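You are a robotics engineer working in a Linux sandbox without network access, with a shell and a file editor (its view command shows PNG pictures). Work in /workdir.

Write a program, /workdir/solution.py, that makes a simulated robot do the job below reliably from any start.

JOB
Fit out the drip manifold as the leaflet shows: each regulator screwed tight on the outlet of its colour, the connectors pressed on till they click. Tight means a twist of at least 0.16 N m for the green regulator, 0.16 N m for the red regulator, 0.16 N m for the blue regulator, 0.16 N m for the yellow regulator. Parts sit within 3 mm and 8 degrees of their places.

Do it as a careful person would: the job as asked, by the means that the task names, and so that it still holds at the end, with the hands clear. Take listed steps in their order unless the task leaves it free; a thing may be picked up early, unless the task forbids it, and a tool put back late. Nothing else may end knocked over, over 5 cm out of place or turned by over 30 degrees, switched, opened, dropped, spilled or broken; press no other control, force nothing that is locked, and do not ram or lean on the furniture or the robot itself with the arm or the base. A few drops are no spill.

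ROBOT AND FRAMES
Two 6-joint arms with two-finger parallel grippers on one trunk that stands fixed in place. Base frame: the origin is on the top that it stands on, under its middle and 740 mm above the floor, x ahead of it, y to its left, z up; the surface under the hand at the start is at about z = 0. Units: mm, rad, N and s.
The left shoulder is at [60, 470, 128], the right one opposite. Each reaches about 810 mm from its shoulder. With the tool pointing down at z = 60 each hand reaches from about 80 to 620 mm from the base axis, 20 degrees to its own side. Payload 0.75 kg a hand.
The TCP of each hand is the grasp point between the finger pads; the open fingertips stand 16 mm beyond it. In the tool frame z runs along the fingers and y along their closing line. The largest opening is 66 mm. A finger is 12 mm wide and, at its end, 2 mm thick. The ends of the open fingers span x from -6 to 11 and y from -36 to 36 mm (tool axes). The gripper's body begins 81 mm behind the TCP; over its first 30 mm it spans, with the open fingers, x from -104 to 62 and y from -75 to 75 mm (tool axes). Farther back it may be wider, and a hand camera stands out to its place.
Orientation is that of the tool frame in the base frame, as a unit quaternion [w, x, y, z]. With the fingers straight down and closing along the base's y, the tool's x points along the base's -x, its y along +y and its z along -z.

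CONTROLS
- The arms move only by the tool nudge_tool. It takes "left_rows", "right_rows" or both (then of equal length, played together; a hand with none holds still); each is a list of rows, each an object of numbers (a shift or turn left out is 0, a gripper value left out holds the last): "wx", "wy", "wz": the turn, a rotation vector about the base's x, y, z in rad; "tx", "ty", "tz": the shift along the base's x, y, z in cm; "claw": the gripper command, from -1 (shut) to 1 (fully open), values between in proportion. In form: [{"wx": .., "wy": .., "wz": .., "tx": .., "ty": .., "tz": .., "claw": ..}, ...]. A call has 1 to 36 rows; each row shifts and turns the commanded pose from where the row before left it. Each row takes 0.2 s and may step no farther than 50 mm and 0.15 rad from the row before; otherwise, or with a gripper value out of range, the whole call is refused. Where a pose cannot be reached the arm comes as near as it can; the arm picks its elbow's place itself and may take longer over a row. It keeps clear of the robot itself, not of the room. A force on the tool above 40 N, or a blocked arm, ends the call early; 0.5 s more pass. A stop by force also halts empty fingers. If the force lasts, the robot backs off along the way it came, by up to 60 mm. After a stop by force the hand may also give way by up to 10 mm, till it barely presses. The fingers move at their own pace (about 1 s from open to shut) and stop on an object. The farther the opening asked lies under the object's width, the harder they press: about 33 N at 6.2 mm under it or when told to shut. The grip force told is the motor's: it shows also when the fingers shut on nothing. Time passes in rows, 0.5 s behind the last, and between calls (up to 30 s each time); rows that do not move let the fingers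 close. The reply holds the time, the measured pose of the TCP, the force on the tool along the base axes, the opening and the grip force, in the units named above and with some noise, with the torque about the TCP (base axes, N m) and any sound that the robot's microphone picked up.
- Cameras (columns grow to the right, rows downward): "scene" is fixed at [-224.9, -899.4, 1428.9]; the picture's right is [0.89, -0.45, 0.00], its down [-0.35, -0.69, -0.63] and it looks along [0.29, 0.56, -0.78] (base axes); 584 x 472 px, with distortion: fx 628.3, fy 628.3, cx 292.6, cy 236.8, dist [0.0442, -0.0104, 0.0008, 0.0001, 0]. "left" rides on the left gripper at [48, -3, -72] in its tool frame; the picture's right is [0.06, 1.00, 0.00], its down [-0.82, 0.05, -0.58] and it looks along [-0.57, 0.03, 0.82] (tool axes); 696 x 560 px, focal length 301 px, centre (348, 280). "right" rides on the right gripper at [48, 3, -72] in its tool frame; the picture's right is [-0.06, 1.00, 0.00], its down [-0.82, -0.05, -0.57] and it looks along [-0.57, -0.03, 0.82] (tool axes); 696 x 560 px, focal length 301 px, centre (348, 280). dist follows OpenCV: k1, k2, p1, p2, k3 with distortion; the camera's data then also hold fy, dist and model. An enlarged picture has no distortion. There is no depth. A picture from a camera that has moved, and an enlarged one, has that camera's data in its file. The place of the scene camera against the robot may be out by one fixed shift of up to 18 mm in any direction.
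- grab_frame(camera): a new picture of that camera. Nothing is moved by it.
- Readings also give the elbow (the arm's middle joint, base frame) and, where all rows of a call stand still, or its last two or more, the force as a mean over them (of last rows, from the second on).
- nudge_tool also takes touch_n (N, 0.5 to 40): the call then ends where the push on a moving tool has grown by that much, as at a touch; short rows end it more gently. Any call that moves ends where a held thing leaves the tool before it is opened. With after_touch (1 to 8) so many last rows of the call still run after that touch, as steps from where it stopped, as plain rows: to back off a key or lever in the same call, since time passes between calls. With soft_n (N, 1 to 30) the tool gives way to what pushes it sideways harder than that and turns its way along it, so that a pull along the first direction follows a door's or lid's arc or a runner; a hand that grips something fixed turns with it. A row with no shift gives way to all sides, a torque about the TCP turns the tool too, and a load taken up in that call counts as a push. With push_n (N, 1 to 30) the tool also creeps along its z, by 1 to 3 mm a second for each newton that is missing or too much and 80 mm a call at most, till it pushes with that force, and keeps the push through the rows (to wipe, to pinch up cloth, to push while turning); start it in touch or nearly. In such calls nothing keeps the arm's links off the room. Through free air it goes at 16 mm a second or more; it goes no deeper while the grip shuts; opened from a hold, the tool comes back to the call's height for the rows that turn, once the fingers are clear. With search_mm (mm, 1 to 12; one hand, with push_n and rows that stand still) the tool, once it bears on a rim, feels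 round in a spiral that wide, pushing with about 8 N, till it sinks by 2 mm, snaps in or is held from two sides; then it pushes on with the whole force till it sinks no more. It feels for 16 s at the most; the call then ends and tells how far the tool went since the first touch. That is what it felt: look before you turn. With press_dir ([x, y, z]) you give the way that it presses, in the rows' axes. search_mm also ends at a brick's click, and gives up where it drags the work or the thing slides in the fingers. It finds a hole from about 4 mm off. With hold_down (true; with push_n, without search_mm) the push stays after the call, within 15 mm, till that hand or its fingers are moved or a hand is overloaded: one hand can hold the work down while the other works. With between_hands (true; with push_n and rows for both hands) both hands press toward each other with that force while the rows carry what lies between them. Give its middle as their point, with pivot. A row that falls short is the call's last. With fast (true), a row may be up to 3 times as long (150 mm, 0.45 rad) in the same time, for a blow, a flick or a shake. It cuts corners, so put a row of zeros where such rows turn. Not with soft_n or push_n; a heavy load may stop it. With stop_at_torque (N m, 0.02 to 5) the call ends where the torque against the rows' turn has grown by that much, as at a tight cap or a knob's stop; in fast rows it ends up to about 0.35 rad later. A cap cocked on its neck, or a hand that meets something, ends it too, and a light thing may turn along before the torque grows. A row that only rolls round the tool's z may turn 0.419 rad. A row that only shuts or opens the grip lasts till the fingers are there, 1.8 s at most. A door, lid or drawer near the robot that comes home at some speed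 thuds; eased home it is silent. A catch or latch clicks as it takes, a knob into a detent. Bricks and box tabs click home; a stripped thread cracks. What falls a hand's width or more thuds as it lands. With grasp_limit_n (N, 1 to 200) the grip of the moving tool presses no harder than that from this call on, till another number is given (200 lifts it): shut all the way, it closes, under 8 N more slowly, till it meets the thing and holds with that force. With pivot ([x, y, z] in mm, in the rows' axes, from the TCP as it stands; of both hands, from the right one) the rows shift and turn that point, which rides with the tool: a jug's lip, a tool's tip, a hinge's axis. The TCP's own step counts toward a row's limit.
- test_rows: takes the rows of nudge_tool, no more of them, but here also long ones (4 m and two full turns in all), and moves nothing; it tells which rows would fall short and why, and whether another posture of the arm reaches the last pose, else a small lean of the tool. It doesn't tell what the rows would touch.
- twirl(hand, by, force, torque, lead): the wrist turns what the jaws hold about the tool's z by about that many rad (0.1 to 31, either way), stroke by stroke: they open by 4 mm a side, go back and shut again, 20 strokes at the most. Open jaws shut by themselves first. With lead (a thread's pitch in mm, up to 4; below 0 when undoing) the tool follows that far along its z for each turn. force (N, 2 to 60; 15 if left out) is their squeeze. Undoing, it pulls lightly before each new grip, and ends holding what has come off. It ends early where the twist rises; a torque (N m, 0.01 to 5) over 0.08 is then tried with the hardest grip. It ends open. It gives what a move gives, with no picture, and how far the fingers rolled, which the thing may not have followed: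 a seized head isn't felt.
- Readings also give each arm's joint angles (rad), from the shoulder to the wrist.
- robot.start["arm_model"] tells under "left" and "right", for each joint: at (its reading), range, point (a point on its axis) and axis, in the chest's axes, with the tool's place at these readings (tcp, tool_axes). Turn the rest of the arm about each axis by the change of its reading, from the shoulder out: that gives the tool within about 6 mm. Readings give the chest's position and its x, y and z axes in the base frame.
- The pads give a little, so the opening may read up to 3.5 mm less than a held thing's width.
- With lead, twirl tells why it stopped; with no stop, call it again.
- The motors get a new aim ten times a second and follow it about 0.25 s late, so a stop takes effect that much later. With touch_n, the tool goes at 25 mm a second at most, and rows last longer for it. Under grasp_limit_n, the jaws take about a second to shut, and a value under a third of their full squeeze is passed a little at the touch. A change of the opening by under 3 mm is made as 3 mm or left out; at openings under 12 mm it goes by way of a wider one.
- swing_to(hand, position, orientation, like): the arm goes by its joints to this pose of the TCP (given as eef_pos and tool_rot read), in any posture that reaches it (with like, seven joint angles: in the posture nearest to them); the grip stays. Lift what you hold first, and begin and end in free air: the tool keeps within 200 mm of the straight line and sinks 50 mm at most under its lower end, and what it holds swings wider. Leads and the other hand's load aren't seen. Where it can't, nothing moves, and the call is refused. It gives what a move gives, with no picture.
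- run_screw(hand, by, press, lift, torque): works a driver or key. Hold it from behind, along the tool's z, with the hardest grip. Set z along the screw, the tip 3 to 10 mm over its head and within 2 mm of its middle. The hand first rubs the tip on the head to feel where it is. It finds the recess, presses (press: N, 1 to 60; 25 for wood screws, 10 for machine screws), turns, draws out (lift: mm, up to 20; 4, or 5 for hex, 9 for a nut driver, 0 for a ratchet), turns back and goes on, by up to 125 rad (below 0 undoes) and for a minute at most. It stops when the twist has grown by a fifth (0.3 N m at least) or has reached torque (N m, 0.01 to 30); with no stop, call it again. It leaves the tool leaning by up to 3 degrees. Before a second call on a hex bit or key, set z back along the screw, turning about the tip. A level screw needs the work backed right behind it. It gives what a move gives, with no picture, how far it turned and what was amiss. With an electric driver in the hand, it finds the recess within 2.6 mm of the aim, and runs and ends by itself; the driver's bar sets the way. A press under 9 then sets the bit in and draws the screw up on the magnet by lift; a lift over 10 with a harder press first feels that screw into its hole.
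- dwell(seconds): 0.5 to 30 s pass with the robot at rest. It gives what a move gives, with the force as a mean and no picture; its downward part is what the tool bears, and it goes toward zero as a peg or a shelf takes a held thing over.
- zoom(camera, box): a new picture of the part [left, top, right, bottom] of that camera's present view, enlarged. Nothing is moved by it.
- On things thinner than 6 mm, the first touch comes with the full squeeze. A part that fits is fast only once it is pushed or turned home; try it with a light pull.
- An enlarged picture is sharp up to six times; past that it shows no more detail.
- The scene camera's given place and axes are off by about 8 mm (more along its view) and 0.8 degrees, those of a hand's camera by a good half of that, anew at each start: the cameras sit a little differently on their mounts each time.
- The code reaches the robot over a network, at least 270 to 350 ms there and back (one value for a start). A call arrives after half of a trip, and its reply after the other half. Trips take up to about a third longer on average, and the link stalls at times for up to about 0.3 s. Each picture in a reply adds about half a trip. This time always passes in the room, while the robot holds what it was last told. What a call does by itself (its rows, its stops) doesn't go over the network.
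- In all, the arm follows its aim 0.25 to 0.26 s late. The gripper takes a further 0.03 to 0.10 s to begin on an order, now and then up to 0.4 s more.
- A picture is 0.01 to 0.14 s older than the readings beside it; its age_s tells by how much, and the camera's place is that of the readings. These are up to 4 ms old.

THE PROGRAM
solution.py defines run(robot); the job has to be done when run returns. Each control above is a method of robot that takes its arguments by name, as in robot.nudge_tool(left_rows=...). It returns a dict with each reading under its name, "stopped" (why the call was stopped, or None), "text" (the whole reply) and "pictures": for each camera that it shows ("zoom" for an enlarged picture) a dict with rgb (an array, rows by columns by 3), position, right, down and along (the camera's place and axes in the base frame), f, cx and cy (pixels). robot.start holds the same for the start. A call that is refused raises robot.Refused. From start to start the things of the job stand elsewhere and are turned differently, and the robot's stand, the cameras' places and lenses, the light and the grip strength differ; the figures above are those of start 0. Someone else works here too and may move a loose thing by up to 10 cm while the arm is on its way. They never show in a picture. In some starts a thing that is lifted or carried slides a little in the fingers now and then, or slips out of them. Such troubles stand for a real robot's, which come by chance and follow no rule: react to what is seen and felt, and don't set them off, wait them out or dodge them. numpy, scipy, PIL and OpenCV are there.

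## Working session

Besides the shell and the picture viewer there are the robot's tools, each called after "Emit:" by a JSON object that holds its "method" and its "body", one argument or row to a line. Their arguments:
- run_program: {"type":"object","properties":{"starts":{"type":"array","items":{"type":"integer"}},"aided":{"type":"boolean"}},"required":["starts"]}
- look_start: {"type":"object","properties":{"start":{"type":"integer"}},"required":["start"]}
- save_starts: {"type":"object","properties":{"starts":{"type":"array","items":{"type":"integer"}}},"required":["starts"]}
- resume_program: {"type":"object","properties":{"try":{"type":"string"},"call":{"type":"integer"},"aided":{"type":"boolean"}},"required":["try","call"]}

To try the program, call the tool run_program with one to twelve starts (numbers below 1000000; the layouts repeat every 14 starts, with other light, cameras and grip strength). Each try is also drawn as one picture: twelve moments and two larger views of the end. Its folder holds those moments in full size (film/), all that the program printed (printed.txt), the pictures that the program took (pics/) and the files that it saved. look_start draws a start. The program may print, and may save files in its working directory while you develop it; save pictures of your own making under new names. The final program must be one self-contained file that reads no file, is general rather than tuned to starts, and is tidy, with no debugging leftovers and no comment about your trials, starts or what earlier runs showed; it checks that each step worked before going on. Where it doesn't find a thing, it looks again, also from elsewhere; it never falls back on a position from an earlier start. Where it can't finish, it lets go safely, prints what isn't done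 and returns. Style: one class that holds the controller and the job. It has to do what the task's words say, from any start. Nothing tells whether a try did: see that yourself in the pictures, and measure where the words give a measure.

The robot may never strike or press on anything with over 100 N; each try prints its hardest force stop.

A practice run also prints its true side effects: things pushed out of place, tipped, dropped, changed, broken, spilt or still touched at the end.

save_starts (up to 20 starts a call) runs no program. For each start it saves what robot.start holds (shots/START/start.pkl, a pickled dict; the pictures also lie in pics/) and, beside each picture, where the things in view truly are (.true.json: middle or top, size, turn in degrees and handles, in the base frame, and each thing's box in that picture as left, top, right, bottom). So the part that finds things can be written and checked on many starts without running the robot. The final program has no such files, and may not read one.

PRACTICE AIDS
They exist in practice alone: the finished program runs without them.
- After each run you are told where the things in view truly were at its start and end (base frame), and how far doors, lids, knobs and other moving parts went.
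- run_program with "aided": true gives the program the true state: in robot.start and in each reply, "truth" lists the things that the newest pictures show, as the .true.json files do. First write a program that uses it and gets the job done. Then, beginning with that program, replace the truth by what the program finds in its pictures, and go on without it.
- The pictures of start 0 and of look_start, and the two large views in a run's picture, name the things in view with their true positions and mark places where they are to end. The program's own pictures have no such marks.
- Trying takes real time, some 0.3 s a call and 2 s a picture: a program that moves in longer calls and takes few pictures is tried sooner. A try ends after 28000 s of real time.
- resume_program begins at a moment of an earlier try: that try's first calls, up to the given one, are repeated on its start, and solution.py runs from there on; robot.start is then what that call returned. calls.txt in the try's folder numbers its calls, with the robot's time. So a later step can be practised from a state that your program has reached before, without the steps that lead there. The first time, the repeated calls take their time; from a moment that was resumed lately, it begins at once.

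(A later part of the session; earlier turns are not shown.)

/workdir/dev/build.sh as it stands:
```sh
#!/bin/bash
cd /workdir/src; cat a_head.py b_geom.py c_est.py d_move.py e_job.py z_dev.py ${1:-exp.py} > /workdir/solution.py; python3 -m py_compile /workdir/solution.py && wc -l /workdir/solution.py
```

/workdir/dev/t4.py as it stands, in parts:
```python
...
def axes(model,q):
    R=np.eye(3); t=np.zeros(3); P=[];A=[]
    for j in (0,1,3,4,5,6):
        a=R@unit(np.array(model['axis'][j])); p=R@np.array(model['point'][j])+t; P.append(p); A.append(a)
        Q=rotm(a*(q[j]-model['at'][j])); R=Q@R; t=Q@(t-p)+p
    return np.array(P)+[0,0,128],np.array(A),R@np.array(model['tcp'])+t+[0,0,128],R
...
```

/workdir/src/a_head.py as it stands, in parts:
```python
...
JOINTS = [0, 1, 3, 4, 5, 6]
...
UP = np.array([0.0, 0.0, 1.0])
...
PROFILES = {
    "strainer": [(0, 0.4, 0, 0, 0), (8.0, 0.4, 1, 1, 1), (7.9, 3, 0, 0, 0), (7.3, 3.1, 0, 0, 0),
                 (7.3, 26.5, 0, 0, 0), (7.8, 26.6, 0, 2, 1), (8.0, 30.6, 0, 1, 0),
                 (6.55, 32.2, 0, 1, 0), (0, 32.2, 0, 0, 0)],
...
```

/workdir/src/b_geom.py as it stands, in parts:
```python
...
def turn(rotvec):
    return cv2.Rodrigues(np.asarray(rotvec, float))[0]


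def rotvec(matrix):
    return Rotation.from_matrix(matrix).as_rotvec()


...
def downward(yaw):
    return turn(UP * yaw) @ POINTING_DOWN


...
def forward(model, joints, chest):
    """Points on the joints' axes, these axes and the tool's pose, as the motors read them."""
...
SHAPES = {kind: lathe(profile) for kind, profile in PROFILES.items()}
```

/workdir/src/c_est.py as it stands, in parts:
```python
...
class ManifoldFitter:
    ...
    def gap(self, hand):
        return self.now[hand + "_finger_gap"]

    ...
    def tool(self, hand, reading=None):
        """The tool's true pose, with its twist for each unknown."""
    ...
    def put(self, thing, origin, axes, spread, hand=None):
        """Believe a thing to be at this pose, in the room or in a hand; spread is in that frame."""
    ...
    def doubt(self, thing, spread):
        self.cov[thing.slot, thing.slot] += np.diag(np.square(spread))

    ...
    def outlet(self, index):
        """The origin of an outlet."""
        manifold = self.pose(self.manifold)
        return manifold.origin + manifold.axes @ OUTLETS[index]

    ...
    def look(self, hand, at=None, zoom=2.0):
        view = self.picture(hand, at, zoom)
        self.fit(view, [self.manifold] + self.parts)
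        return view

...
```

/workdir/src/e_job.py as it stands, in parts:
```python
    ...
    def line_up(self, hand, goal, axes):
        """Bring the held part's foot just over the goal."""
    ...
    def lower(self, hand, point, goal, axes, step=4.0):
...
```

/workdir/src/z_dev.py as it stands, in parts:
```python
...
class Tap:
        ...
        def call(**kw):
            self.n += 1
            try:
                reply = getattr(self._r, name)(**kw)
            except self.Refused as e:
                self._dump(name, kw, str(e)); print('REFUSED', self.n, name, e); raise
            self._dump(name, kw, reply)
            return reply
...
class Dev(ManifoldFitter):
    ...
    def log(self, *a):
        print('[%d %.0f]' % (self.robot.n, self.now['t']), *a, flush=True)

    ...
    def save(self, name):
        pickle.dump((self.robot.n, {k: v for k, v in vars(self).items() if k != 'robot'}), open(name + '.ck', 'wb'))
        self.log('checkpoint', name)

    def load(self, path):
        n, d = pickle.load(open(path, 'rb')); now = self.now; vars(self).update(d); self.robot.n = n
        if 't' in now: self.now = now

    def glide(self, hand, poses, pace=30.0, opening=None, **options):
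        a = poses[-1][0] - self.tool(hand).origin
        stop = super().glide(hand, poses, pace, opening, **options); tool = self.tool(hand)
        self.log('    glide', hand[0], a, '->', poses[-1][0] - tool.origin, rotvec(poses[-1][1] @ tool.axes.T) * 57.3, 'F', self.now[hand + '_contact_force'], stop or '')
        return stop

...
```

View /workdir/pics/a.png

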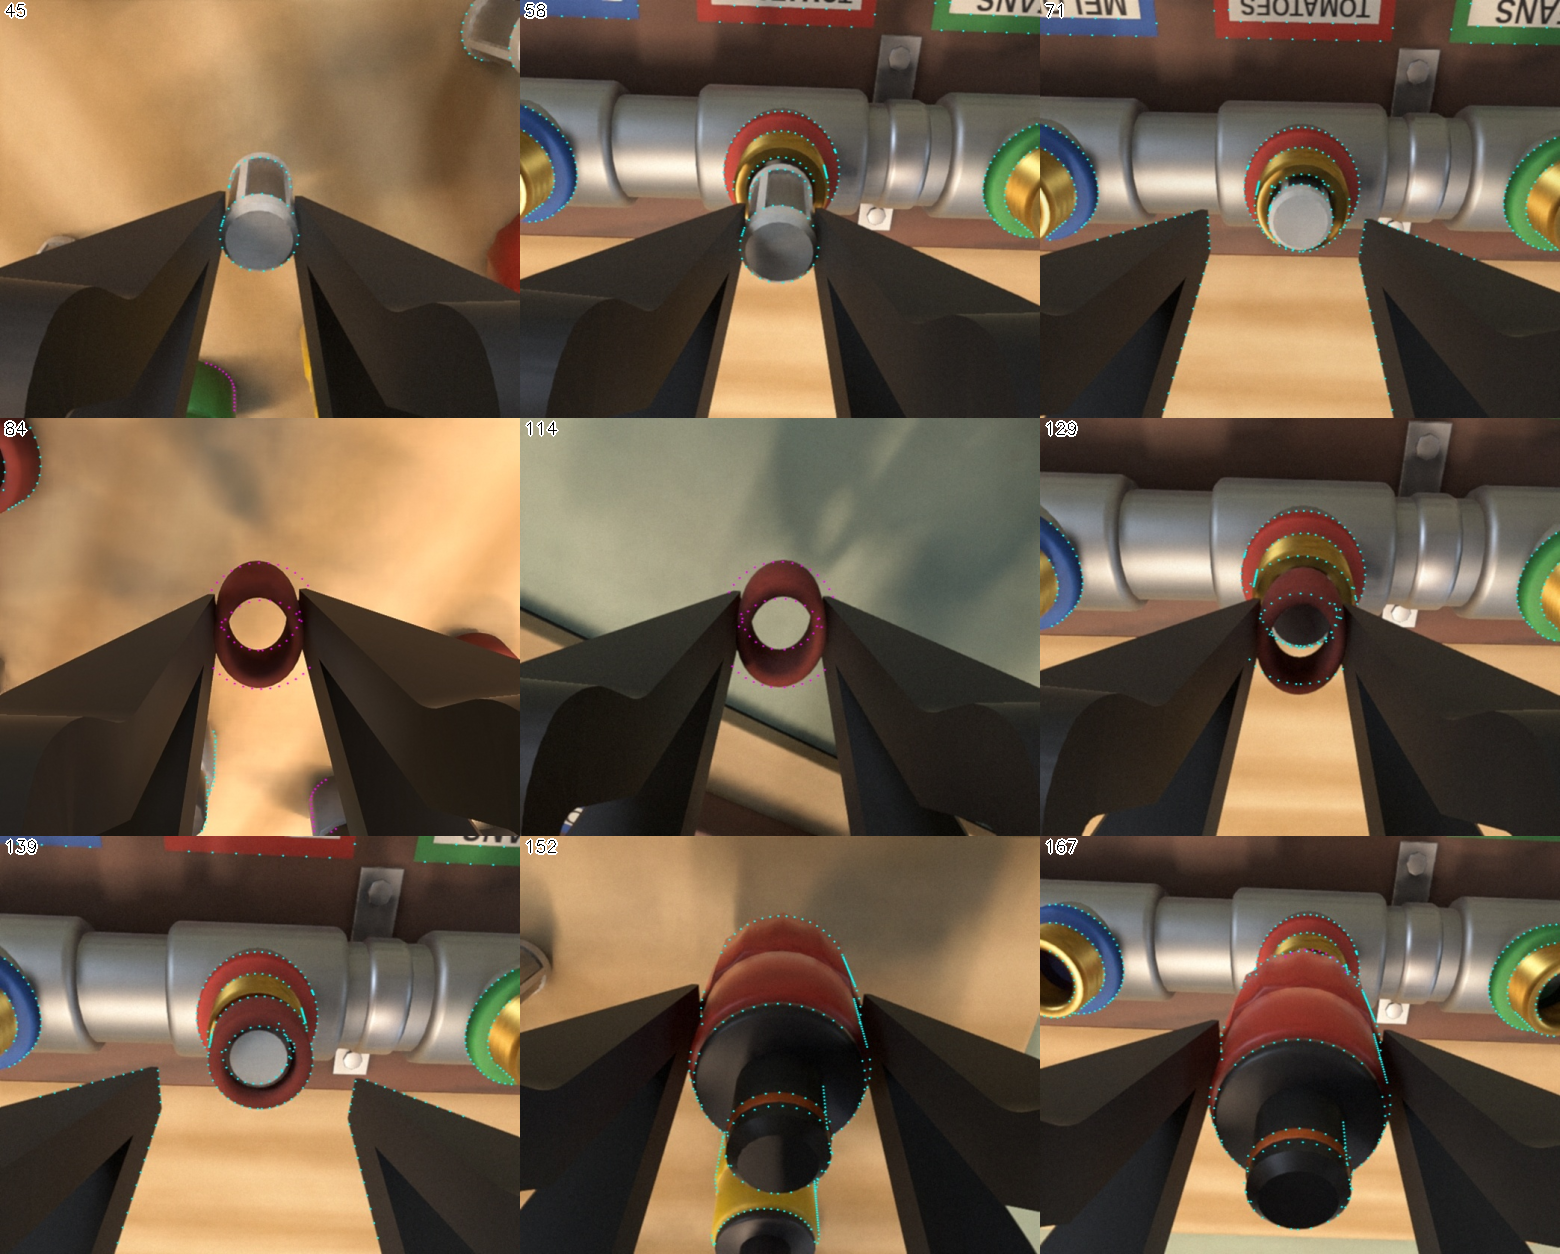

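```bash
cd /workdir/dev; cat > tape.py <<'EOF'
import pickle,sys
exec(''.join(open('/workdir/src/'+f).read() for f in('a_head.py','b_geom.py')))
np.set_printoptions(precision=2,suppress=True,linewidth=200)
def tape(d):
    f=open(d+'/tape.pkl','rb'); out=[]
    while True:
        try: out.append(pickle.load(f))
        except EOFError: return out
def ik(model,chest,q,p,R):
    for _ in range(20):
        c=forward(model,q,chest); e=np.r_[p-c.tcp,rotvec(R@c.rot.T)]; J=np.r_[np.cross(c.axes,c.tcp-c.points).T,c.axes.T]; q=q+np.linalg.solve(J,e)
    return q,J
def quat(q): return Rotation.from_quat(np.roll(q,-1)).as_matrix()
if __name__=='__main__':
    T=tape(sys.argv[1]); h=sys.argv[2]; st=T[0][2]; chest=np.array(st['chest position']); m=st['arm_model'][h]
    p=np.array(st[h+'_eef_pos']); R=quat(st[h+'_tool_rot']); q0=np.array(st[h+'_joint angles'])[JOINTS]; c0=q0
    for n,(name,kw,r) in enumerate(T):
        if h+'_rows' not in kw: continue
        for row in kw[h+'_rows']:
            p=p+10*np.array([row.get(k,0) for k in('tx','ty','tz')]); R=turn([row.get(k,0) for k in('wx','wy','wz')])@R
        q=np.array(r[h+'_joint angles'])[JOINTS]; q,J=ik(m,chest,q,np.array(r[h+'_eef_pos']),quat(r[h+'_tool_rot'])); c,_=ik(m,chest,q,p,R)
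        tau=J.T@np.r_[np.array(r[h+'_contact_force'])/1000,r[h+'_ft_torque']]
        f=lambda v:' '.join('%6.1f'%x for x in np.clip(v,-99,99))
        print('%3d'%n,'dc',f((c-c0)*1e3),'| dq',f((q-q0)*1e3),'| e',f((c-q)*1e3),'| tau',' '.join('%5.2f'%x for x in -tau))
        q0,c0=q,c
EOF
python3 tape.py ../runs/007_start0 left | tail -95
```

```text
 43 dc    0.0    0.0    0.0    0.0   -0.0    0.0 | dq    0.1    0.2   -1.5   -0.0    1.4   -4.3 | e  -10.7   22.8  -13.6   16.9   -9.0  -17.9 | tau -0.14 -0.12 -0.94 -0.04 -0.65 -0.02
 44 dc    0.1  -49.7  -36.9   -1.3   86.8    2.1 | dq   -2.3  -33.8  -31.5    2.4   80.3   -0.1 | e   -8.2    6.9  -19.0   13.3   -2.5  -15.7 | tau -0.13 -0.56 -0.22 -0.11  0.25 -0.01
 46 dc   -0.1  -99.0  -99.0   -2.1   99.0    5.6 | dq   -0.8  -99.0  -99.0   -0.3   99.0    4.0 | e   -7.6   -3.6  -10.8   11.5    1.3  -14.2 | tau  0.09 -0.41  0.08  0.02  0.42 -0.03
 47 dc   99.0   99.0  -99.0   45.9   99.0  -99.0 | dq   99.0   99.0  -99.0   50.7   99.0  -99.0 | e   -3.1   22.7  -31.0    6.7   12.4   -9.0 | tau -0.22 -0.65 -1.83  0.09 -1.07  0.01
 49 dc    6.1   20.5   26.9   -9.0  -44.4    3.9 | dq    1.4   26.7    8.6    0.4  -35.1   -4.5 | e    1.5   16.5  -12.7   -2.7    3.2   -0.5 | tau -0.17  0.58 -0.04 -0.12 -0.37  0.02
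 50 dc    4.7   -5.9   18.4   -9.4   -9.6    8.9 | dq    4.5   -0.5    7.3   -8.2   -5.6    7.0 | e    1.7   11.1   -1.6   -3.9   -0.8    1.4 | tau -0.18  0.30  0.37 -0.09  0.16  0.00
 51 dc    0.2   -5.4   11.1   -1.2   -4.0    1.9 | dq    1.1    1.6   13.4   -2.4    0.0    0.6 | e    0.8    4.1   -3.8   -2.7   -4.8    2.7 | tau -0.30  0.60  0.69 -0.24  0.14 -0.02
 52 dc   -0.9   -7.0   -2.2    1.1   -4.0    1.3 | dq   -0.3   -1.2    5.4   -2.2   -8.5    9.4 | e    0.2   -1.7  -11.5    0.6   -0.3   -5.5 | tau  0.15 -0.16 -0.00  0.10  0.04 -0.02
 53 dc   -0.6   -5.6   -7.9    3.5    4.6   -8.2 | dq    0.2    0.6   -2.3   -0.1    2.0   -5.6 | e   -0.7   -7.9  -17.1    4.2    2.3   -8.1 | tau  0.36 -1.19 -0.82  0.22 -0.07 -0.02
 55 dc   -1.6   -1.3   10.5    4.6  -18.0   -4.0 | dq   -0.6   -2.0    2.5    8.3  -16.6   -2.8 | e   -1.6   -7.2   -9.2    0.5    0.9   -9.3 | tau -0.02 -0.18  1.04 -0.02  0.85 -0.01
 56 dc   -0.9    0.7    7.7   -3.7   -1.2   -1.3 | dq   -1.0    0.3    5.4   -2.1   -2.3   -1.1 | e   -1.6   -6.8   -6.9   -1.1    2.0   -9.5 | tau  0.15  0.03  0.99 -0.01  0.77  0.00
 57 dc    0.0    0.5    2.1   -1.6    1.1   -0.2 | dq    0.2    0.1    1.4   -2.2    1.9   -1.4 | e   -1.7   -6.4   -6.1   -0.5    1.2   -8.3 | tau  0.04 -0.03  1.34 -0.09  1.01 -0.01
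 59 dc    0.2    2.4    9.8    0.6  -11.2    1.1 | dq   -0.3   -0.0   16.3    0.3  -16.3   -0.0 | e   -1.2   -3.9  -12.6   -0.2    6.2   -7.1 | tau -0.26  0.18  1.36 -0.23  0.87  0.01
 60 dc    0.5    5.6    4.8    0.4   -9.4    0.5 | dq    0.1   -2.9    9.2   -0.1  -13.5   -0.9 | e   -0.8    4.5  -17.0    0.2   10.4   -5.7 | tau  0.33  0.46  1.21  0.01  0.65 -0.06
 61 dc    0.4    9.5   -1.3    0.5    0.0    1.1 | dq    0.4    1.7   -2.1   -1.1    1.9    2.7 | e   -0.7   12.3  -16.3    1.8    8.5   -7.3 | tau  0.02  0.35  0.29 -0.07  0.00 -0.01
 62 dc    0.1    8.0    1.0    1.6   -2.4   -1.6 | dq    0.2   -1.2    2.9   -0.6   -4.5   -0.0 | e   -0.8   21.6  -18.1    4.0   10.6   -8.8 | tau  0.45  1.40  1.29  0.11  0.25 -0.03
 63 dc   -0.1    9.6   -1.4    2.2    1.2   -1.6 | dq   -1.7    9.4   -1.2    0.8    2.0   -2.2 | e    0.7   21.8  -18.4    5.4    9.9   -8.3 | tau -0.02  0.39  0.02 -0.05 -0.19 -0.03
 64 dc    1.6    3.0    8.8    1.5  -12.5   -0.1 | dq    1.3    5.5    3.6    0.2   -9.0   -1.7 | e    1.0   19.4  -13.1    6.7    6.3   -6.7 | tau  0.46  0.93  0.47  0.15 -0.18 -0.03
 65 dc    0.3    0.3   13.3    1.5  -14.4    1.0 | dq   -1.1    6.0    4.2    2.6   -6.4    1.5 | e    2.4   13.6   -4.0    5.5   -1.6   -7.2 | tau  1.03  0.58  0.40  0.51 -0.05  0.02
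 66 dc    1.4   -2.5   17.6   -1.1  -19.6   -1.0 | dq   -0.2    0.1   13.2   -0.3  -15.8   -3.6 | e    4.0   11.0    0.4    4.8   -5.5   -4.6 | tau  0.27  0.90  0.62  0.09 -0.02  0.01
 67 dc    1.6   -1.1    8.5   -0.7   -9.4    2.3 | dq    0.9   -2.5    9.0   -1.1  -12.2    2.2 | e    4.7   12.4   -0.1    5.2   -2.7   -4.5 | tau  0.72  4.89  3.62  0.18  0.27  0.01
 68 dc    0.0    0.0   -0.0    0.0    0.0   -0.0 | dq    6.0   -1.1    0.9    2.9  -14.7   -9.5 | e   -1.3   13.6   -1.0    2.3   12.0    5.0 | tau -0.12  3.21  3.67 -0.14  1.32  0.03
 69 dc    0.1  -17.6  -51.3   -0.7   68.8    3.7 | dq    0.3   -1.4  -25.7    0.3   65.3   11.1 | e   -1.6   -2.6  -26.6    1.3   15.4   -2.5 | tau  0.09 -0.40 -0.17  0.05  0.14  0.04
 70 dc   -0.4  -13.7  -29.0   -0.8    4.3   -7.6 | dq   -0.3   -4.4  -33.7    0.0   15.3   -9.5 | e   -1.7  -11.9  -21.9    0.5    4.5   -0.6 | tau  0.43 -0.84 -0.03  0.23  0.44  0.02
 72 dc    0.1   -5.5  -34.7   -0.3   40.2    2.1 | dq    1.0   -5.0  -36.7   -1.8   35.8    5.3 | e   -2.6  -12.5  -19.9    2.0    8.8   -3.9 | tau  0.31 -1.15 -0.39  0.10  0.34 -0.02
 73 dc  -99.0  -99.0   99.0  -35.4   99.0  -99.0 | dq  -99.0  -99.0   99.0  -21.5   99.0  -99.0 | e   10.2   -2.1   16.2  -11.9  -10.3    6.9 | tau  0.12 -0.15  0.70  0.05  0.66  0.01
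100 dc   99.0   99.0  -99.0  -14.7  -99.0   99.0 | dq   99.0   99.0  -99.0  -43.8  -99.0   99.0 | e  -11.6   17.3  -22.8   17.1   -0.5  -14.2 | tau -0.23 -0.35 -1.25 -0.05 -0.79  0.00
101 dc   -9.2   63.6   99.0   18.1  -99.0  -11.0 | dq  -10.3   64.5   86.5   15.8  -99.0  -10.1 | e  -10.5   16.4   -9.4   19.4   -3.8  -15.2 | tau  0.17  0.35  0.24  0.08 -0.04 -0.00
103 dc    1.6   29.3   32.3   -2.1  -52.2    3.8 | dq   -0.6   29.9   32.2    1.7  -54.2    5.9 | e   -8.2   15.8   -9.4   15.6   -1.7  -17.2 | tau -0.23  0.88  0.48 -0.15 -0.11 -0.03
105 dc    2.0   16.7   13.1   -3.1  -28.2   -2.2 | dq    0.1   12.7   16.7    0.8  -31.4    0.6 | e   -6.3   19.8  -12.9   11.8    1.5  -20.0 | tau -0.19  0.18  0.03 -0.08 -0.12 -0.01
106 dc    2.0    8.9    0.3   -4.1   -5.6   -2.3 | dq    2.1   12.7    1.4   -6.1   -5.9   -0.1 | e   -6.4   16.0  -14.0   13.8    1.8  -22.1 | tau  0.09  0.18 -0.41 -0.02 -0.45  0.00
107 dc   -0.1   -4.0   -0.6    2.1    0.0   -2.2 | dq    0.2    0.4   -0.3    0.1    1.9    0.3 | e   -6.7   11.6  -14.4   15.8   -0.1  -24.5 | tau  0.17 -0.35 -1.00  0.02 -0.53 -0.05
108 dc   -0.4   -4.3   -0.4    2.1   -1.8   -2.5 | dq    0.5    0.9   -0.8    0.0    2.1   -7.7 | e   -7.6    6.5  -14.0   17.9   -4.0  -19.3 | tau  0.15 -0.48 -1.00  0.13 -0.45  0.01
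109 dc   -0.8   -5.2    0.4    2.0   -4.1    5.3 | dq   -0.1    0.2   -2.2   -0.1   -0.0    2.4 | e   -8.3    1.1  -11.4   19.9   -8.1  -16.4 | tau  0.06 -0.28 -0.12  0.12 -0.01  0.02
110 dc   -0.7   -5.4    2.6    2.0   -4.0    2.9 | dq    0.1   -0.9    1.2   -0.1   -2.4    5.9 | e   -9.1   -3.4   -9.9   22.0   -9.7  -19.5 | tau -0.12 -0.24 -0.00 -0.02  0.01  0.00
111 dc    0.0    0.0    0.0    0.0   -0.0   -0.0 | dq   -0.7   -0.8    0.4    2.2   -1.6   -1.7 | e   -8.5   -2.6  -10.3   19.9   -8.1  -17.8 | tau  0.17 -0.35  0.13  0.15  0.16  0.04
112 dc    0.1  -34.6  -30.5   -0.6   65.2    1.4 | dq    0.6  -18.3  -24.1   -0.6   56.3    1.3 | e   -8.9  -18.9  -16.8   19.9    0.9  -17.7 | tau  0.22 -1.25 -0.34  0.14  0.36  0.02
113 dc   -0.5  -16.2   -6.6    0.7    8.9   -1.2 | dq   -0.1  -15.2   -7.3    3.3    6.4   -0.7 | e   -9.3  -19.9  -16.1   17.2    3.4  -18.3 | tau  0.10 -1.22 -0.33  0.06  0.35 -0.00
115 dc   -0.1  -76.6  -99.0   -0.8   99.0    5.7 | dq   -1.2  -75.8  -99.0   -0.3   99.0   -1.3 | e   -8.3  -20.7  -13.3   16.7    3.6  -11.2 | tau  0.02 -1.06 -0.37  0.06  0.31 -0.00
116 dc  -99.0  -48.2   76.7   13.6   -1.2  -99.0 | dq  -99.0  -62.3   80.7   26.6   -9.9  -99.0 | e   -1.8   -6.6  -17.3    3.7   12.3  -12.6 | tau  0.13 -0.29  0.69 -0.01  0.79 -0.06
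118 dc   12.5    3.0   56.8  -28.4  -63.8    4.0 | dq    6.9    0.2   51.4  -16.4  -54.8   -8.7 | e    3.7   -3.9  -11.8   -8.3    3.3    0.0 | tau -0.12 -0.32  1.14 -0.12  0.98  0.01
119 dc    5.6    4.3    3.4  -12.1   -8.3   13.6 | dq    8.1    0.6    1.1  -18.1   -3.7   11.0 | e    1.3   -0.2   -9.5   -2.4   -1.3    2.6 | tau  0.03  0.28  1.08 -0.05  0.59 -0.03
120 dc   -2.5    3.7    2.2    6.1   -4.7    2.7 | dq   -0.7    0.3   -0.3    4.5    0.4    0.6 | e   -0.6    3.2   -7.0   -0.9   -6.3    4.8 | tau  0.28  0.13  0.47  0.13  0.24 -0.02
121 dc   -1.8    3.5    2.4    1.5   -5.0    2.1 | dq    0.0   -0.4    1.3   -0.3   -8.2    1.8 | e   -2.4    7.1   -5.9    1.0   -3.2    5.0 | tau -0.16  0.79  0.92 -0.07  0.26 -0.01
122 dc   -1.8    3.9    1.1    1.8    3.2    0.2 | dq    0.3   -1.0    4.5   -1.0   -2.0    4.3 | e   -4.5   11.9   -9.4    3.9    2.0    0.9 | tau  0.18  0.28  0.43  0.09  0.13 -0.03
124 dc   -2.0    9.5   13.2    3.0  -17.0   -3.3 | dq   -0.5    5.5   13.4   -0.6  -21.7    2.6 | e   -6.0   16.0   -9.6    7.4    6.8   -4.9 | tau -0.08  1.00  0.61 -0.00 -0.13 -0.01
125 dc   -1.5    4.1   -0.1    3.5    4.7   -5.8 | dq   -5.3    8.3    2.6   11.6    5.5   -5.8 | e   -2.2   11.8  -12.4   -0.8    5.9   -4.8 | tau -0.22 -0.39 -1.33 -0.01 -0.77 -0.00
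126 dc    3.8   -4.4   -2.5   -8.0   -1.0   -0.0 | dq   -0.3    1.8   -2.9   -8.4    3.1   -0.5 | e    1.9    5.5  -12.0   -0.4    1.8   -4.4 | tau -0.01 -0.07 -0.59 -0.07 -0.43 -0.04
127 dc    4.1   -6.2    0.3    0.3   -4.1    0.5 | dq    4.4   -0.5   -1.7   -1.4   -3.4   -1.4 | e    1.6   -0.1  -10.1    1.3    1.1   -2.5 | tau  0.01 -0.26 -0.01 -0.03  0.03 -0.05
128 dc   -0.3   -5.7    1.9    1.7   -0.6    1.9 | dq    2.1   -0.3    0.5    1.1   -2.0   -0.2 | e   -0.7   -5.6   -8.7    2.0    2.5   -0.4 | tau  0.39 -0.10  0.45  0.15  0.39 -0.00
130 dc    2.5   -1.7   16.0  -22.5  -23.3   11.8 | dq    0.1    0.1    9.6  -14.6  -20.9    8.4 | e    1.7   -7.4   -2.4   -5.8    0.1    3.0 | tau  0.13  1.59  2.30 -0.07  0.88  0.01
131 dc    2.4    0.5   12.7   -7.8  -11.0    3.9 | dq    3.1   -4.3   10.6   -4.2  -11.1   -0.3 | e    1.0   -2.5   -0.2   -9.4    0.1    7.2 | tau -0.56  2.26  2.47 -0.36  0.70  0.01
132 dc   -0.7    5.9    4.4   -3.6   -3.3    4.3 | dq    4.7   -1.1    7.4  -12.1   -6.4   15.3 | e   -4.4    4.6   -3.2   -1.0    3.2   -3.8 | tau -0.35  1.23  1.39 -0.20  0.47  0.02
133 dc   -5.4    8.4    0.3    8.3   -1.5  -10.8 | dq   -4.5    1.1    3.8    6.2    1.1  -10.0 | e   -5.3   11.8   -6.6    1.2    0.6   -4.6 | tau -0.46  0.29 -0.32 -0.13 -0.29  0.00
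134 dc   -0.9    8.6   -0.1    2.2   -7.3   -0.7 | dq    0.1    7.4    1.6    1.5   -3.5   -0.5 | e   -6.2   13.0   -8.4    1.9   -3.1   -4.9 | tau  0.09  0.80  0.18  0.12 -0.33  0.03
135 dc   -0.9    2.0    0.7    0.8   -6.9   -0.2 | dq    0.8    3.0   -1.0   -1.0   -0.3    1.0 | e   -7.9   12.1   -6.7    3.7   -9.7   -6.1 | tau -0.48  1.21 -1.17 -0.16 -1.45 -0.01
136 dc    0.0    0.0   -0.0   -0.0    0.0    0.0 | dq   -5.2    2.2    4.5    3.6  -16.2   -2.4 | e   -2.7    9.9  -11.2    0.1    6.5   -3.7 | tau -0.01  0.12 -0.51  0.05 -0.36 -0.01
137 dc    0.1  -18.3  -55.7    0.3   74.0   -1.6 | dq   -0.0   -0.4  -46.6   -0.7   74.7    0.1 | e   -2.6   -8.0  -20.3    1.2    5.7   -5.4 | tau -0.30 -0.99 -0.60 -0.12  0.08 -0.01
138 dc    0.0  -17.0  -10.4    1.1   -0.5   -1.7 | dq   -0.2   -8.9  -15.5   -0.5    5.6   -1.7 | e   -2.4  -16.1  -15.2    2.8   -0.3   -5.5 | tau  0.28 -1.15 -0.39  0.14  0.32 -0.01
140 dc   -0.0   -6.0  -35.6    0.2   41.6   -0.9 | dq    0.4   -5.9  -33.5    0.1   35.0    1.6 | e   -2.8  -16.1  -17.3    2.9    6.3   -7.9 | tau -0.11 -0.53 -0.13 -0.05  0.26 -0.01
141 dc  -99.0  -99.0   99.0   35.6  -99.0  -99.0 | dq  -99.0  -99.0   99.0   40.2  -99.0  -99.0 | e    4.3   -2.5   10.2   -1.7   -6.2   -0.6 | tau -0.02 -0.02  0.56 -0.05  0.54 -0.02
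142 dc   15.7   47.0   99.0  -15.8  -99.0   17.5 | dq   13.8   20.9   99.0   -8.3  -99.0   10.5 | e    6.2   23.6    8.3   -9.3  -19.3    6.4 | tau  0.05  0.29  0.45  0.01 -0.09  0.00
144 dc    1.5   61.1   39.4   -7.3  -85.6    7.8 | dq   -1.0   51.1   46.3   -6.0  -87.4    2.1 | e    8.7   33.6    1.4  -10.6  -17.6   12.1 | tau  0.02  0.23  0.46  0.01 -0.03 -0.01
146 dc    1.8   31.0   20.6   -1.0  -46.7    4.9 | dq    3.8   35.3   17.7   -5.9  -41.8   14.1 | e    6.7   29.3    4.2   -5.6  -22.5    2.9 | tau  0.13  0.29  0.42  0.04 -0.07 -0.03
147 dc   -1.7   20.5   28.9    4.9  -56.0   -9.3 | dq   -4.5   21.1   28.5    6.0  -54.0  -22.0 | e    9.5   28.7    4.6   -6.7  -24.6   15.6 | tau -0.04  0.29  0.08 -0.03 -0.31  0.00
148 dc    2.6   27.1   24.4   -0.9  -53.7   12.5 | dq    0.3   26.6   24.2   -0.0  -50.0   11.8 | e   11.9   29.2    4.8   -7.6  -28.3   16.3 | tau -0.25  0.28  0.14 -0.17 -0.27  0.00
149 dc    2.5   35.1   25.3   -1.1  -63.5    1.0 | dq   -0.8   30.2   27.8    0.5  -64.0   -4.0 | e   15.1   34.2    2.2   -9.1  -27.8   21.3 | tau -0.11  0.27  0.12 -0.11 -0.26 -0.03
150 dc   -0.0    0.0    0.0    0.0   -0.0   -0.0 | dq   -0.4    1.9    4.3    2.4   -7.2   -2.2 | e   15.6   32.3   -2.0  -11.5  -20.6   23.5 | tau -0.37  0.64  0.09 -0.27 -0.24  0.02
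151 dc    0.1  -64.2  -45.9    0.3   99.0   -0.7 | dq    5.5  -45.7  -39.1   -2.4   99.0   13.7 | e   10.1   13.8   -8.9   -8.9  -18.1    9.1 | tau -0.06 -0.50 -0.43 -0.03  0.20  0.00
153 dc   -0.2  -99.0  -99.0    0.7   99.0   -2.5 | dq   -0.5  -99.0  -99.0   -1.0   99.0   -3.6 | e   10.4    3.5   -3.5   -7.2  -13.3   10.3 | tau -0.06 -0.53 -0.87  0.03  0.09 -0.00
154 dc   99.0   99.0  -99.0   -1.8   99.0   99.0 | dq   99.0   99.0  -99.0   -3.2   79.0   99.0 | e    2.1   20.9  -36.4   -5.8   16.7    2.3 | tau  0.15 -0.52 -1.64  0.05 -0.97 -0.01
156 dc    3.2   14.8   14.3   -3.3  -22.2    5.1 | dq    3.5   20.5   -8.8   -8.3   -9.9    5.7 | e    1.9   15.2  -13.3   -0.8    4.4    1.7 | tau  0.40  0.29 -0.35  0.12 -0.50 -0.01
157 dc   -0.2   -5.4   23.0    5.0  -12.6   -0.6 | dq    0.2    1.6   22.7    0.2  -12.5   -0.7 | e    1.5    8.2  -12.9    4.0    4.4    1.8 | tau -0.13 -0.47 -0.21 -0.00  0.11  0.00
158 dc   -0.3   -7.0    0.3    4.8   -0.0    0.1 | dq   -0.2   -1.4    2.2    2.8   -1.5   -0.6 | e    1.4    2.6  -14.8    6.0    5.9    2.6 | tau -0.01 -0.84 -0.19  0.07  0.30  0.04
159 dc   -0.1   -5.5   -2.0    2.0    1.6    0.8 | dq    0.1   -0.1   -0.9    1.4    6.5   -1.9 | e    1.3   -2.9  -16.0    6.6    1.0    5.2 | tau  0.26 -0.84 -0.59  0.17 -0.02  0.01
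160 dc   -0.1   -5.4   -1.2    0.6   -4.9    2.6 | dq    0.0    1.6   -2.3    3.8   -1.8    5.6 | e    1.1   -9.9  -14.9    3.4   -2.1    2.3 | tau  0.02 -0.66  0.13  0.05  0.37  0.03
162 dc   -1.5   -3.4   19.2   -0.1  -23.6   -4.8 | dq   -0.2   -2.6   15.1    1.1  -26.0    0.6 | e   -0.2  -10.7  -10.9    2.2    0.3   -3.0 | tau -0.09 -0.47  1.16 -0.02  1.08 -0.02
163 dc   -1.3   -0.5    3.4   -1.1    2.7   -5.3 | dq   -0.1   -3.1   11.1   -1.0   -6.2   -2.4 | e   -1.4   -8.2  -18.6    2.1    9.2   -6.0 | tau -0.50 -0.00  1.60 -0.22  1.19 -0.01
164 dc   -1.2    2.7   -8.0   -0.2    9.0   -2.9 | dq   -0.1   -0.9   -3.7   -0.3    9.3   -7.7 | e   -2.5   -4.6  -22.8    2.2    8.9   -1.2 | tau  0.34 -0.92 -0.81  0.14 -0.08 -0.03
165 dc   -1.0    3.5   -4.0   -0.0   -0.5    4.9 | dq   -3.4   -1.1   -7.6    3.1    3.5    2.5 | e   -0.1   -0.0  -19.2   -0.9    4.9    1.2 | tau -0.13 -0.87 -1.13  0.01 -0.35 -0.00
166 dc    2.4    4.4    3.8   -3.0   -4.0    2.2 | dq   -0.5    1.3   -4.9    0.3   -0.8   -0.4 | e    2.7    3.1  -10.5   -4.2    1.7    3.9 | tau -0.23 -0.21  0.25 -0.12  0.21  0.05
168 dc    2.8    2.2    9.8   -3.5   -4.7    2.5 | dq    4.3   -0.6    5.7   -7.3   -5.0    5.0 | e    1.2    6.0   -6.4   -0.4    2.0    1.3 | tau  0.07  0.45  0.52 -0.04  0.16 -0.00
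169 dc   -1.5    3.6    7.8    3.8   -4.2   -2.5 | dq   -0.3    1.4   11.2    0.5   -5.4   -0.9 | e    0.0    8.2   -9.8    3.0    3.1   -0.3 | tau  0.03  0.35  0.61  0.06  0.21  0.02
170 dc   -1.2    4.2    6.9    3.4  -11.2   -1.7 | dq    0.3   -0.7    9.2   -0.6  -11.2   -0.1 | e   -1.5   13.2  -12.1    7.0    3.2   -1.9 | tau  0.06  0.08  0.47  0.03  0.24  0.01
171 dc   -1.5    6.3    3.7    4.0   -7.2   -1.6 | dq   -1.9    3.2    8.7    7.4  -12.2   -3.7 | e   -1.0   16.2  -17.2    3.6    8.1    0.2 | tau -0.04 -0.00 -0.58  0.07 -0.38  0.01
172 dc    0.4    5.4    5.1   -3.4   -7.5    2.2 | dq   -2.4    5.3    0.6    4.2   -1.1   -1.3 | e    1.8   16.3  -12.7   -4.1    1.6    3.6 | tau -0.22  0.35  0.05 -0.05 -0.25  0.01
173 dc    2.8    1.7   10.8   -7.7  -14.4    3.5 | dq   -0.6    1.3    9.9   -6.8  -15.2   -2.1 | e    5.1   16.7  -11.8   -4.9    2.4    9.3 | tau -0.09  0.57  0.37 -0.11 -0.08 -0.03
174 dc    3.3    2.7    9.3   -0.8  -10.0    5.6 | dq    3.0    4.3    5.8   -2.1   -7.0   11.0 | e    5.4   15.1   -8.3   -3.6   -0.6    3.9 | tau -0.25  0.62  0.42 -0.18 -0.07 -0.03
175 dc    0.3    0.9   12.2    1.2  -14.2   -5.3 | dq    1.7    1.8   10.3   -2.7  -11.5    1.6 | e    4.0   14.2   -6.3    0.2   -3.3   -3.0 | tau -0.07  2.40  1.28 -0.05 -0.26  0.02
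176 dc   -1.4    1.9   10.7    3.9  -14.2   -7.0 | dq   -0.4   -1.0    2.0    1.1   -2.6   -4.7 | e    3.0   17.1    2.3    3.1  -14.9   -5.3 | tau  0.28  6.15  3.42  0.08 -0.57 -0.00
177 dc   -1.0    3.1    8.7    2.9  -11.9   -2.3 | dq   -0.6   -6.1   10.3    0.8  -13.1   -3.2 | e    2.6   26.4    0.8    5.1  -13.8   -4.3 | tau  0.10  7.06  3.55 -0.01 -0.91 -0.05
178 dc   -0.4    9.4   -1.4    2.1    0.7    0.9 | dq   -0.0    0.1    4.0   -0.7   -6.8   -0.2 | e    2.3   35.7   -4.6    7.9   -6.2   -3.2 | tau  0.55  7.52  2.80  0.25 -1.60  0.04
179 dc   -0.4   10.4   -2.7    2.7    3.8    1.1 | dq   -2.1    2.9    0.3    3.6   -1.0   -3.0 | e    4.0   43.1   -7.6    7.0   -1.4    0.8 | tau  0.01  7.69  3.54  0.03 -1.23  0.06
180 dc    1.6    8.6    0.1   -0.7    0.7    4.1 | dq   -0.9    6.9    0.8    1.5   -2.1   -1.5 | e    6.5   44.8   -8.3    4.8    1.4    6.4 | tau  0.54  8.15  3.57  0.12 -1.38  0.04
181 dc    2.5    2.6    2.9   -2.2   -1.7    5.6 | dq    0.1    4.7   -2.0   -0.3    1.7    0.1 | e    9.0   42.7   -3.3    2.9   -2.1   11.8 | tau  0.59  8.09  4.20  0.09 -0.85  0.02
```

```bash
cd /workdir/src; python3 - <<'EOF'
s=open('a_head.py').read()
s=s.replace('''    "strainer": [(0, 0.4, 0, 0, 0), (8.0, 0.4, 1, 1, 1), (7.9, 3, 0, 0, 0), (7.3, 3.1, 0, 0, 0),
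''','''    "strainer": [(0, 0.4, 0, 0, 0), (8.0, 0.4, 1, 1, 1), (7.9, 3, 0, 0, 0), (7.3, 3.1, 0, 0, 0),
''')
open('a_head.py','w').write(s)
EOF
cat > exp.py <<'EOF'


def run(robot):
    f = Dev(Tap(robot)); f.load('/workdir/runs/007_start0/picked.ck')
    i = 1; h = 'left'; p = f.arms[h].held
    point, axes = f.line_up(h, lambda: f.outlet(i) + 34.5 * UP, downward(0))
    f.stalls = 0
    f.lower(h, point, f.outlet(i) + 16 * UP, axes)
    f.glide(h, [(f.outlet(i) + 14 * UP - axes @ point, axes)], 2)
    f.look(h, f.pose(p).origin + 30 * UP); f.log('before', f.pose(p).origin - f.outlet(i), p.match); f.save('onthread')
    pose = f.pose(p); f.put(p, pose.origin, pose.axes, [1, 1, 1, .02, .02, .001]); f.arms[h].held = None
    for k in range(7):
        r = f.call('twirl', hand=h, by=6.0, force=20, torque=0.25, lead=1.8)
        print(r['text'][:900]); print({k: v for k, v in r.items() if k not in ('text', 'pictures') and not k.startswith(('right', 'chest'))})
        f.doubt(p, [1, 1, 2, .02, .02, 0]); f.look(h, f.pose(p).origin + 30 * UP)
        f.log('after', f.pose(p).origin - f.outlet(i), f.pose(p).axes[:, 2] * 57.3, p.match, 'tool', f.tool(h).origin - f.outlet(i), f.tool(h).axes[:, 2] * 57.3, f.gap(h))
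        if r['stopped']: break
    f.save('tight')
EOF
/workdir/dev/build.sh
```

```text
1115 /workdir/solution.py
```

Emit:
{"method": "resume_program", "body": {
  "try": "007_start0",
  "call": 152
}}

```text
start 0: the program crashed; ended at 202 s after 0 calls; force stops 0; side effects: dm valve1 is still touched; picture: runs/008_start0/film.png
truly, at the start (base frame, mm): gauze strainer middle [230.0, 265.0, 25.0], turned -90.0 degrees; sealing collar middle [230.0, -220.0, 15.0], turned -90.0 degrees; gauze strainer middle [300.0, 265.0, 25.0], turned -90.0 degrees; sealing collar middle [300.0, -220.0, 15.0], turned -90.0 degrees; gauze strainer middle [370.0, 265.0, 25.0], turned -90.0 degrees; sealing collar middle [370.0, -220.0, 15.0], turned -90.0 degrees; gauze strainer middle [440.0, 265.0, 25.0], turned -90.0 degrees; sealing collar middle [440.0, -220.0, 15.0], turned -90.0 degrees; green regulator middle [370.0, 340.0, 44.0], turned -90.0 degrees; red regulator middle [230.0, 340.0, 44.0], turned -90.0 degrees; blue regulator middle [440.0, 340.0, 44.0], turned -90.0 degrees; yellow regulator middle [300.0, 340.0, 44.0], turned -90.0 degrees; hose connector middle [230.0, -285.0, 38.0], turned -90.0 degrees; hose connector middle [300.0, -285.0, 38.0], turned -90.0 degrees; hose connector middle [370.0, -285.0, 38.0], turned -90.0 degrees; hose connector middle [440.0, -285.0, 38.0], turned -90.0 degrees
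truly, at the end (base frame, mm): gauze strainer middle [230.0, 265.0, 25.0], turned -90.0 degrees; sealing collar middle [230.0, -220.0, 15.0], turned -90.0 degrees; gauze strainer middle [281.0, 60.0, 85.0], turned -150.0 degrees; sealing collar middle [281.0, 61.0, 97.0], turned -18.0 degrees; gauze strainer middle [370.0, 265.0, 25.0], turned -90.0 degrees; gauze strainer middle [440.0, 265.0, 25.0], turned -90.0 degrees; sealing collar middle [440.0, -220.0, 15.0], turned -90.0 degrees; green regulator middle [370.0, 340.0, 44.0], turned -90.0 degrees; red regulator middle [227.0, 342.0, 63.0], turned -90.0 degrees; blue regulator middle [440.0, 340.0, 44.0], turned -90.0 degrees; yellow regulator middle [300.0, 340.0, 44.0], turned -90.0 degrees; hose connector middle [230.0, -285.0, 38.0], turned -90.0 degrees; hose connector middle [300.0, -285.0, 38.0], turned -90.0 degrees; hose connector middle [370.0, -285.0, 38.0], turned -90.0 degrees; hose connector middle [440.0, -285.0, 38.0], turned -90.0 degrees; manifold board middle [340.0, 50.0, 5.0], turned -90.0 degrees
Traceback (most recent call last):
  File "solution.py", line 1101, in run
    f = Dev(Tap(robot)); f.load('/workdir/runs/007_start0/picked.ck')
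  File "solution.py", line 371, in __init__
    self.arms = {hand: self.new_arm(hand) for hand in HANDS}
                       ~~~~~~~~~~~~^^^^^^
  File "solution.py", line 388, in new_arm
    picture = self.now["pictures"][hand]
              ~~~~~~~~~~~~~~~~~~~~^^^^^^
KeyError: 'left'
```

```bash
cd /workdir/src; python3 - <<'EOF'
s=open('z_dev.py').read()
a=s.index('    def load(self, path):'); b=s.index('    def glide(self')
s=s[:a]+'''    @classmethod
    def resume(cls, robot, path):
        self = cls.__new__(cls); n, d, start = (*pickle.load(open(path, 'rb')), None)[:3]; vars(self).update(d)
        if 'left_eef_pos' in robot.start: self.now = robot.start
        self.robot = Tap(robot); self.robot.n = n
        self.robot.start = start or pickle.load(open(os.path.dirname(path) + '/tape.pkl', 'rb'))[2]
        for p in self.parts: p.shape = SHAPES[p.kind]
        for p in self.robot.start['pictures'].values():
            if p['rgb'].ndim < 3: p['rgb'] = cv2.imdecode(p['rgb'], 1)
        return self

'''+s[b:]
s=s.replace("if k != 'robot'}), open","if k != 'robot'}, self.robot.start), open")
open('z_dev.py','w').write(s)
s=open('exp.py').read()
s=s.replace("f = Dev(Tap(robot)); f.load('/workdir/runs/007_start0/picked.ck')","f = Dev.resume(robot, '/workdir/runs/007_start0/picked.ck')")
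open('exp.py','w').write(s)
EOF
/workdir/dev/build.sh
```

```text
1122 /workdir/solution.py
```

Emit:
{"method": "resume_program", "body": {
  "try": "007_start0",
  "call": 152
}}

```text
start 0: the program ran to its end; ended at 363 s after 31 calls; force stops 0; side effects: none; picture: runs/009_start0/film.png
truly, at the start (base frame, mm): gauze strainer middle [230.0, 265.0, 25.0], turned -90.0 degrees; sealing collar middle [230.0, -220.0, 15.0], turned -90.0 degrees; gauze strainer middle [300.0, 265.0, 25.0], turned -90.0 degrees; sealing collar middle [300.0, -220.0, 15.0], turned -90.0 degrees; gauze strainer middle [370.0, 265.0, 25.0], turned -90.0 degrees; sealing collar middle [370.0, -220.0, 15.0], turned -90.0 degrees; gauze strainer middle [440.0, 265.0, 25.0], turned -90.0 degrees; sealing collar middle [440.0, -220.0, 15.0], turned -90.0 degrees; green regulator middle [370.0, 340.0, 44.0], turned -90.0 degrees; red regulator middle [230.0, 340.0, 44.0], turned -90.0 degrees; blue regulator middle [440.0, 340.0, 44.0], turned -90.0 degrees; yellow regulator middle [300.0, 340.0, 44.0], turned -90.0 degrees; hose connector middle [230.0, -285.0, 38.0], turned -90.0 degrees; hose connector middle [300.0, -285.0, 38.0], turned -90.0 degrees; hose connector middle [370.0, -285.0, 38.0], turned -90.0 degrees; hose connector middle [440.0, -285.0, 38.0], turned -90.0 degrees
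truly, at the end (base frame, mm): gauze strainer middle [230.0, 265.0, 25.0], turned -90.0 degrees; sealing collar middle [230.0, -220.0, 15.0], turned -90.0 degrees; gauze strainer middle [440.0, 265.0, 25.0], turned -90.0 degrees; green regulator middle [370.0, 340.0, 44.0], turned -90.0 degrees; red regulator middle [280.0, 60.0, 113.0], turned 91.0 degrees; blue regulator middle [440.0, 340.0, 44.0], turned -90.0 degrees; yellow regulator middle [300.0, 340.0, 44.0], turned -90.0 degrees; hose connector middle [230.0, -285.0, 38.0], turned -90.0 degrees; hose connector middle [300.0, -285.0, 38.0], turned -90.0 degrees; hose connector middle [370.0, -285.0, 38.0], turned -90.0 degrees; hose connector middle [440.0, -285.0, 38.0], turned -90.0 degrees; drip manifold middle [272.0, 20.0, 50.0], turned -90.0 degrees; manifold board middle [340.0, 50.0, 5.0], turned -90.0 degrees; manifold leaflet middle [684.0, 41.0, 133.0], turned -87.0 degrees; jar of marmalade middle [610.0, -450.0, 170.0], turned 170.0 degrees
ger_gap: 42.8
right_finger_force: 0.1
right_joint angles: [0.489, -0.567, 0.0, 2.066, -0.033, 1.689, 0.497]
right_elbow: [-37.9, -522.0, 412.9]
chest position: [0.1, -0.0, 127.9]
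chest axes: [[1.0, 0.0, 0.0], [0.0, 1.0, 0.0], [0.0, 0.0, 1.0]]
fingers rolled: 6.004
strokes: 3
{'stopped': None, 't': 334.9, 'left_eef_pos': [277.3, 62.9, 118.4], 'left_tool_rot': [-0.003, 0.939, 0.342, -0.03], 'left_contact_force': [-1.1, 1.6, -1.2], 'left_mean force': [-0.96, 1.75, -2.52], 'left_ft_torque': [-0.1, -0.04, -0.02], 'left_finger_gap': 54.0, 'left_finger_force': 0.2, 'left_joint angles': [1.056, 0.398, 0.0, 1.386, 0.059, 1.372, -1.4], 'left_elbow': [144.2, 321.0, 381.1], 'fingers rolled': 6.004, 'strokes': 3}
[181 335]   fit left reg0.72 man1.00 man0.88 man0.98 man1.00 fin1.00 cpu 0.15
[181 335] after [ 0.56  0.3  10.8 ] [-0.49 -0.22 57.3 ] 0.7185092 tool [ 0.89  1.54 48.17] [ -0.73   0.97 -57.29] 54.0
t: 362.6
left_eef_pos: [275.5, 60.4, 116.6]
left_tool_rot: [0.001, 0.943, 0.333, -0.027]
left_contact_force: [0.1, -0.1, -0.2]
left_mean force: [-0.19, 0.04, -0.54]
left_ft_torque: [-0.06, 0.0, 0.02]
left_finger_gap: 53.6
left_finger_force: 0.1
left_joint angles: [1.063, 0.398, 0.0, 1.393, 0.054, 1.358, -1.412]
left_elbow: [142.9, 320.1, 381.0]
right_eef_pos: [221.0, -391.8, 234.9]
right_tool_rot: [-0.013, 0.007, 1.0, -0.025]
right_contact_force: [-0.1, 0.0, -0.2]
right_mean force: [0.02, 0.1, -0.07]
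right_ft_torque: [-0.01, 0.0, -0.01]
right_finger_gap: 42.8
right_finger_force: 0.1
right_joint angles: [0.489, -0.567, 0.0, 2.066, -0.033, 1.689, 0.497]
right_elbow: [-37.9, -522.0, 412.9]
chest position: [0.1, -0.0, 127.9]
chest axes: [[1.0, 0.0, 0.0], [0.0, 1.0, 0.0], [0.0, 0.0, 1.0]]
fingers rolled: 3.473
strokes: 3
stopped: the twist at the wrist rose to the torque asked for
{'stopped': 'the twist at the wrist rose to the torque asked for', 't': 362.6, 'left_eef_pos': [275.5, 60.4, 116.6], 'left_tool_rot': [0.001, 0.943, 0.333, -0.027], 'left_contact_force': [0.1, -0.1, -0.2], 'left_mean force': [-0.19, 0.04, -0.54], 'left_ft_torque': [-0.06, 0.0, 0.02], 'left_finger_gap': 53.6, 'left_finger_force': 0.1, 'left_joint angles': [1.063, 0.398, 0.0, 1.393, 0.054, 1.358, -1.412], 'left_elbow': [142.9, 320.1, 381.0], 'fingers rolled': 3.473, 'strokes': 3}
[183 363]   fit left reg0.69 man1.00 man0.90 man0.98 man1.00 fin1.00 cpu 0.12
[183 363] after [0.7  0.73 9.53] [-0.7  -0.63 57.29] 0.6866602 tool [-0.78 -1.25 46.49] [ -0.24   0.63 -57.3 ] 53.6
[183 363] checkpoint tight
```

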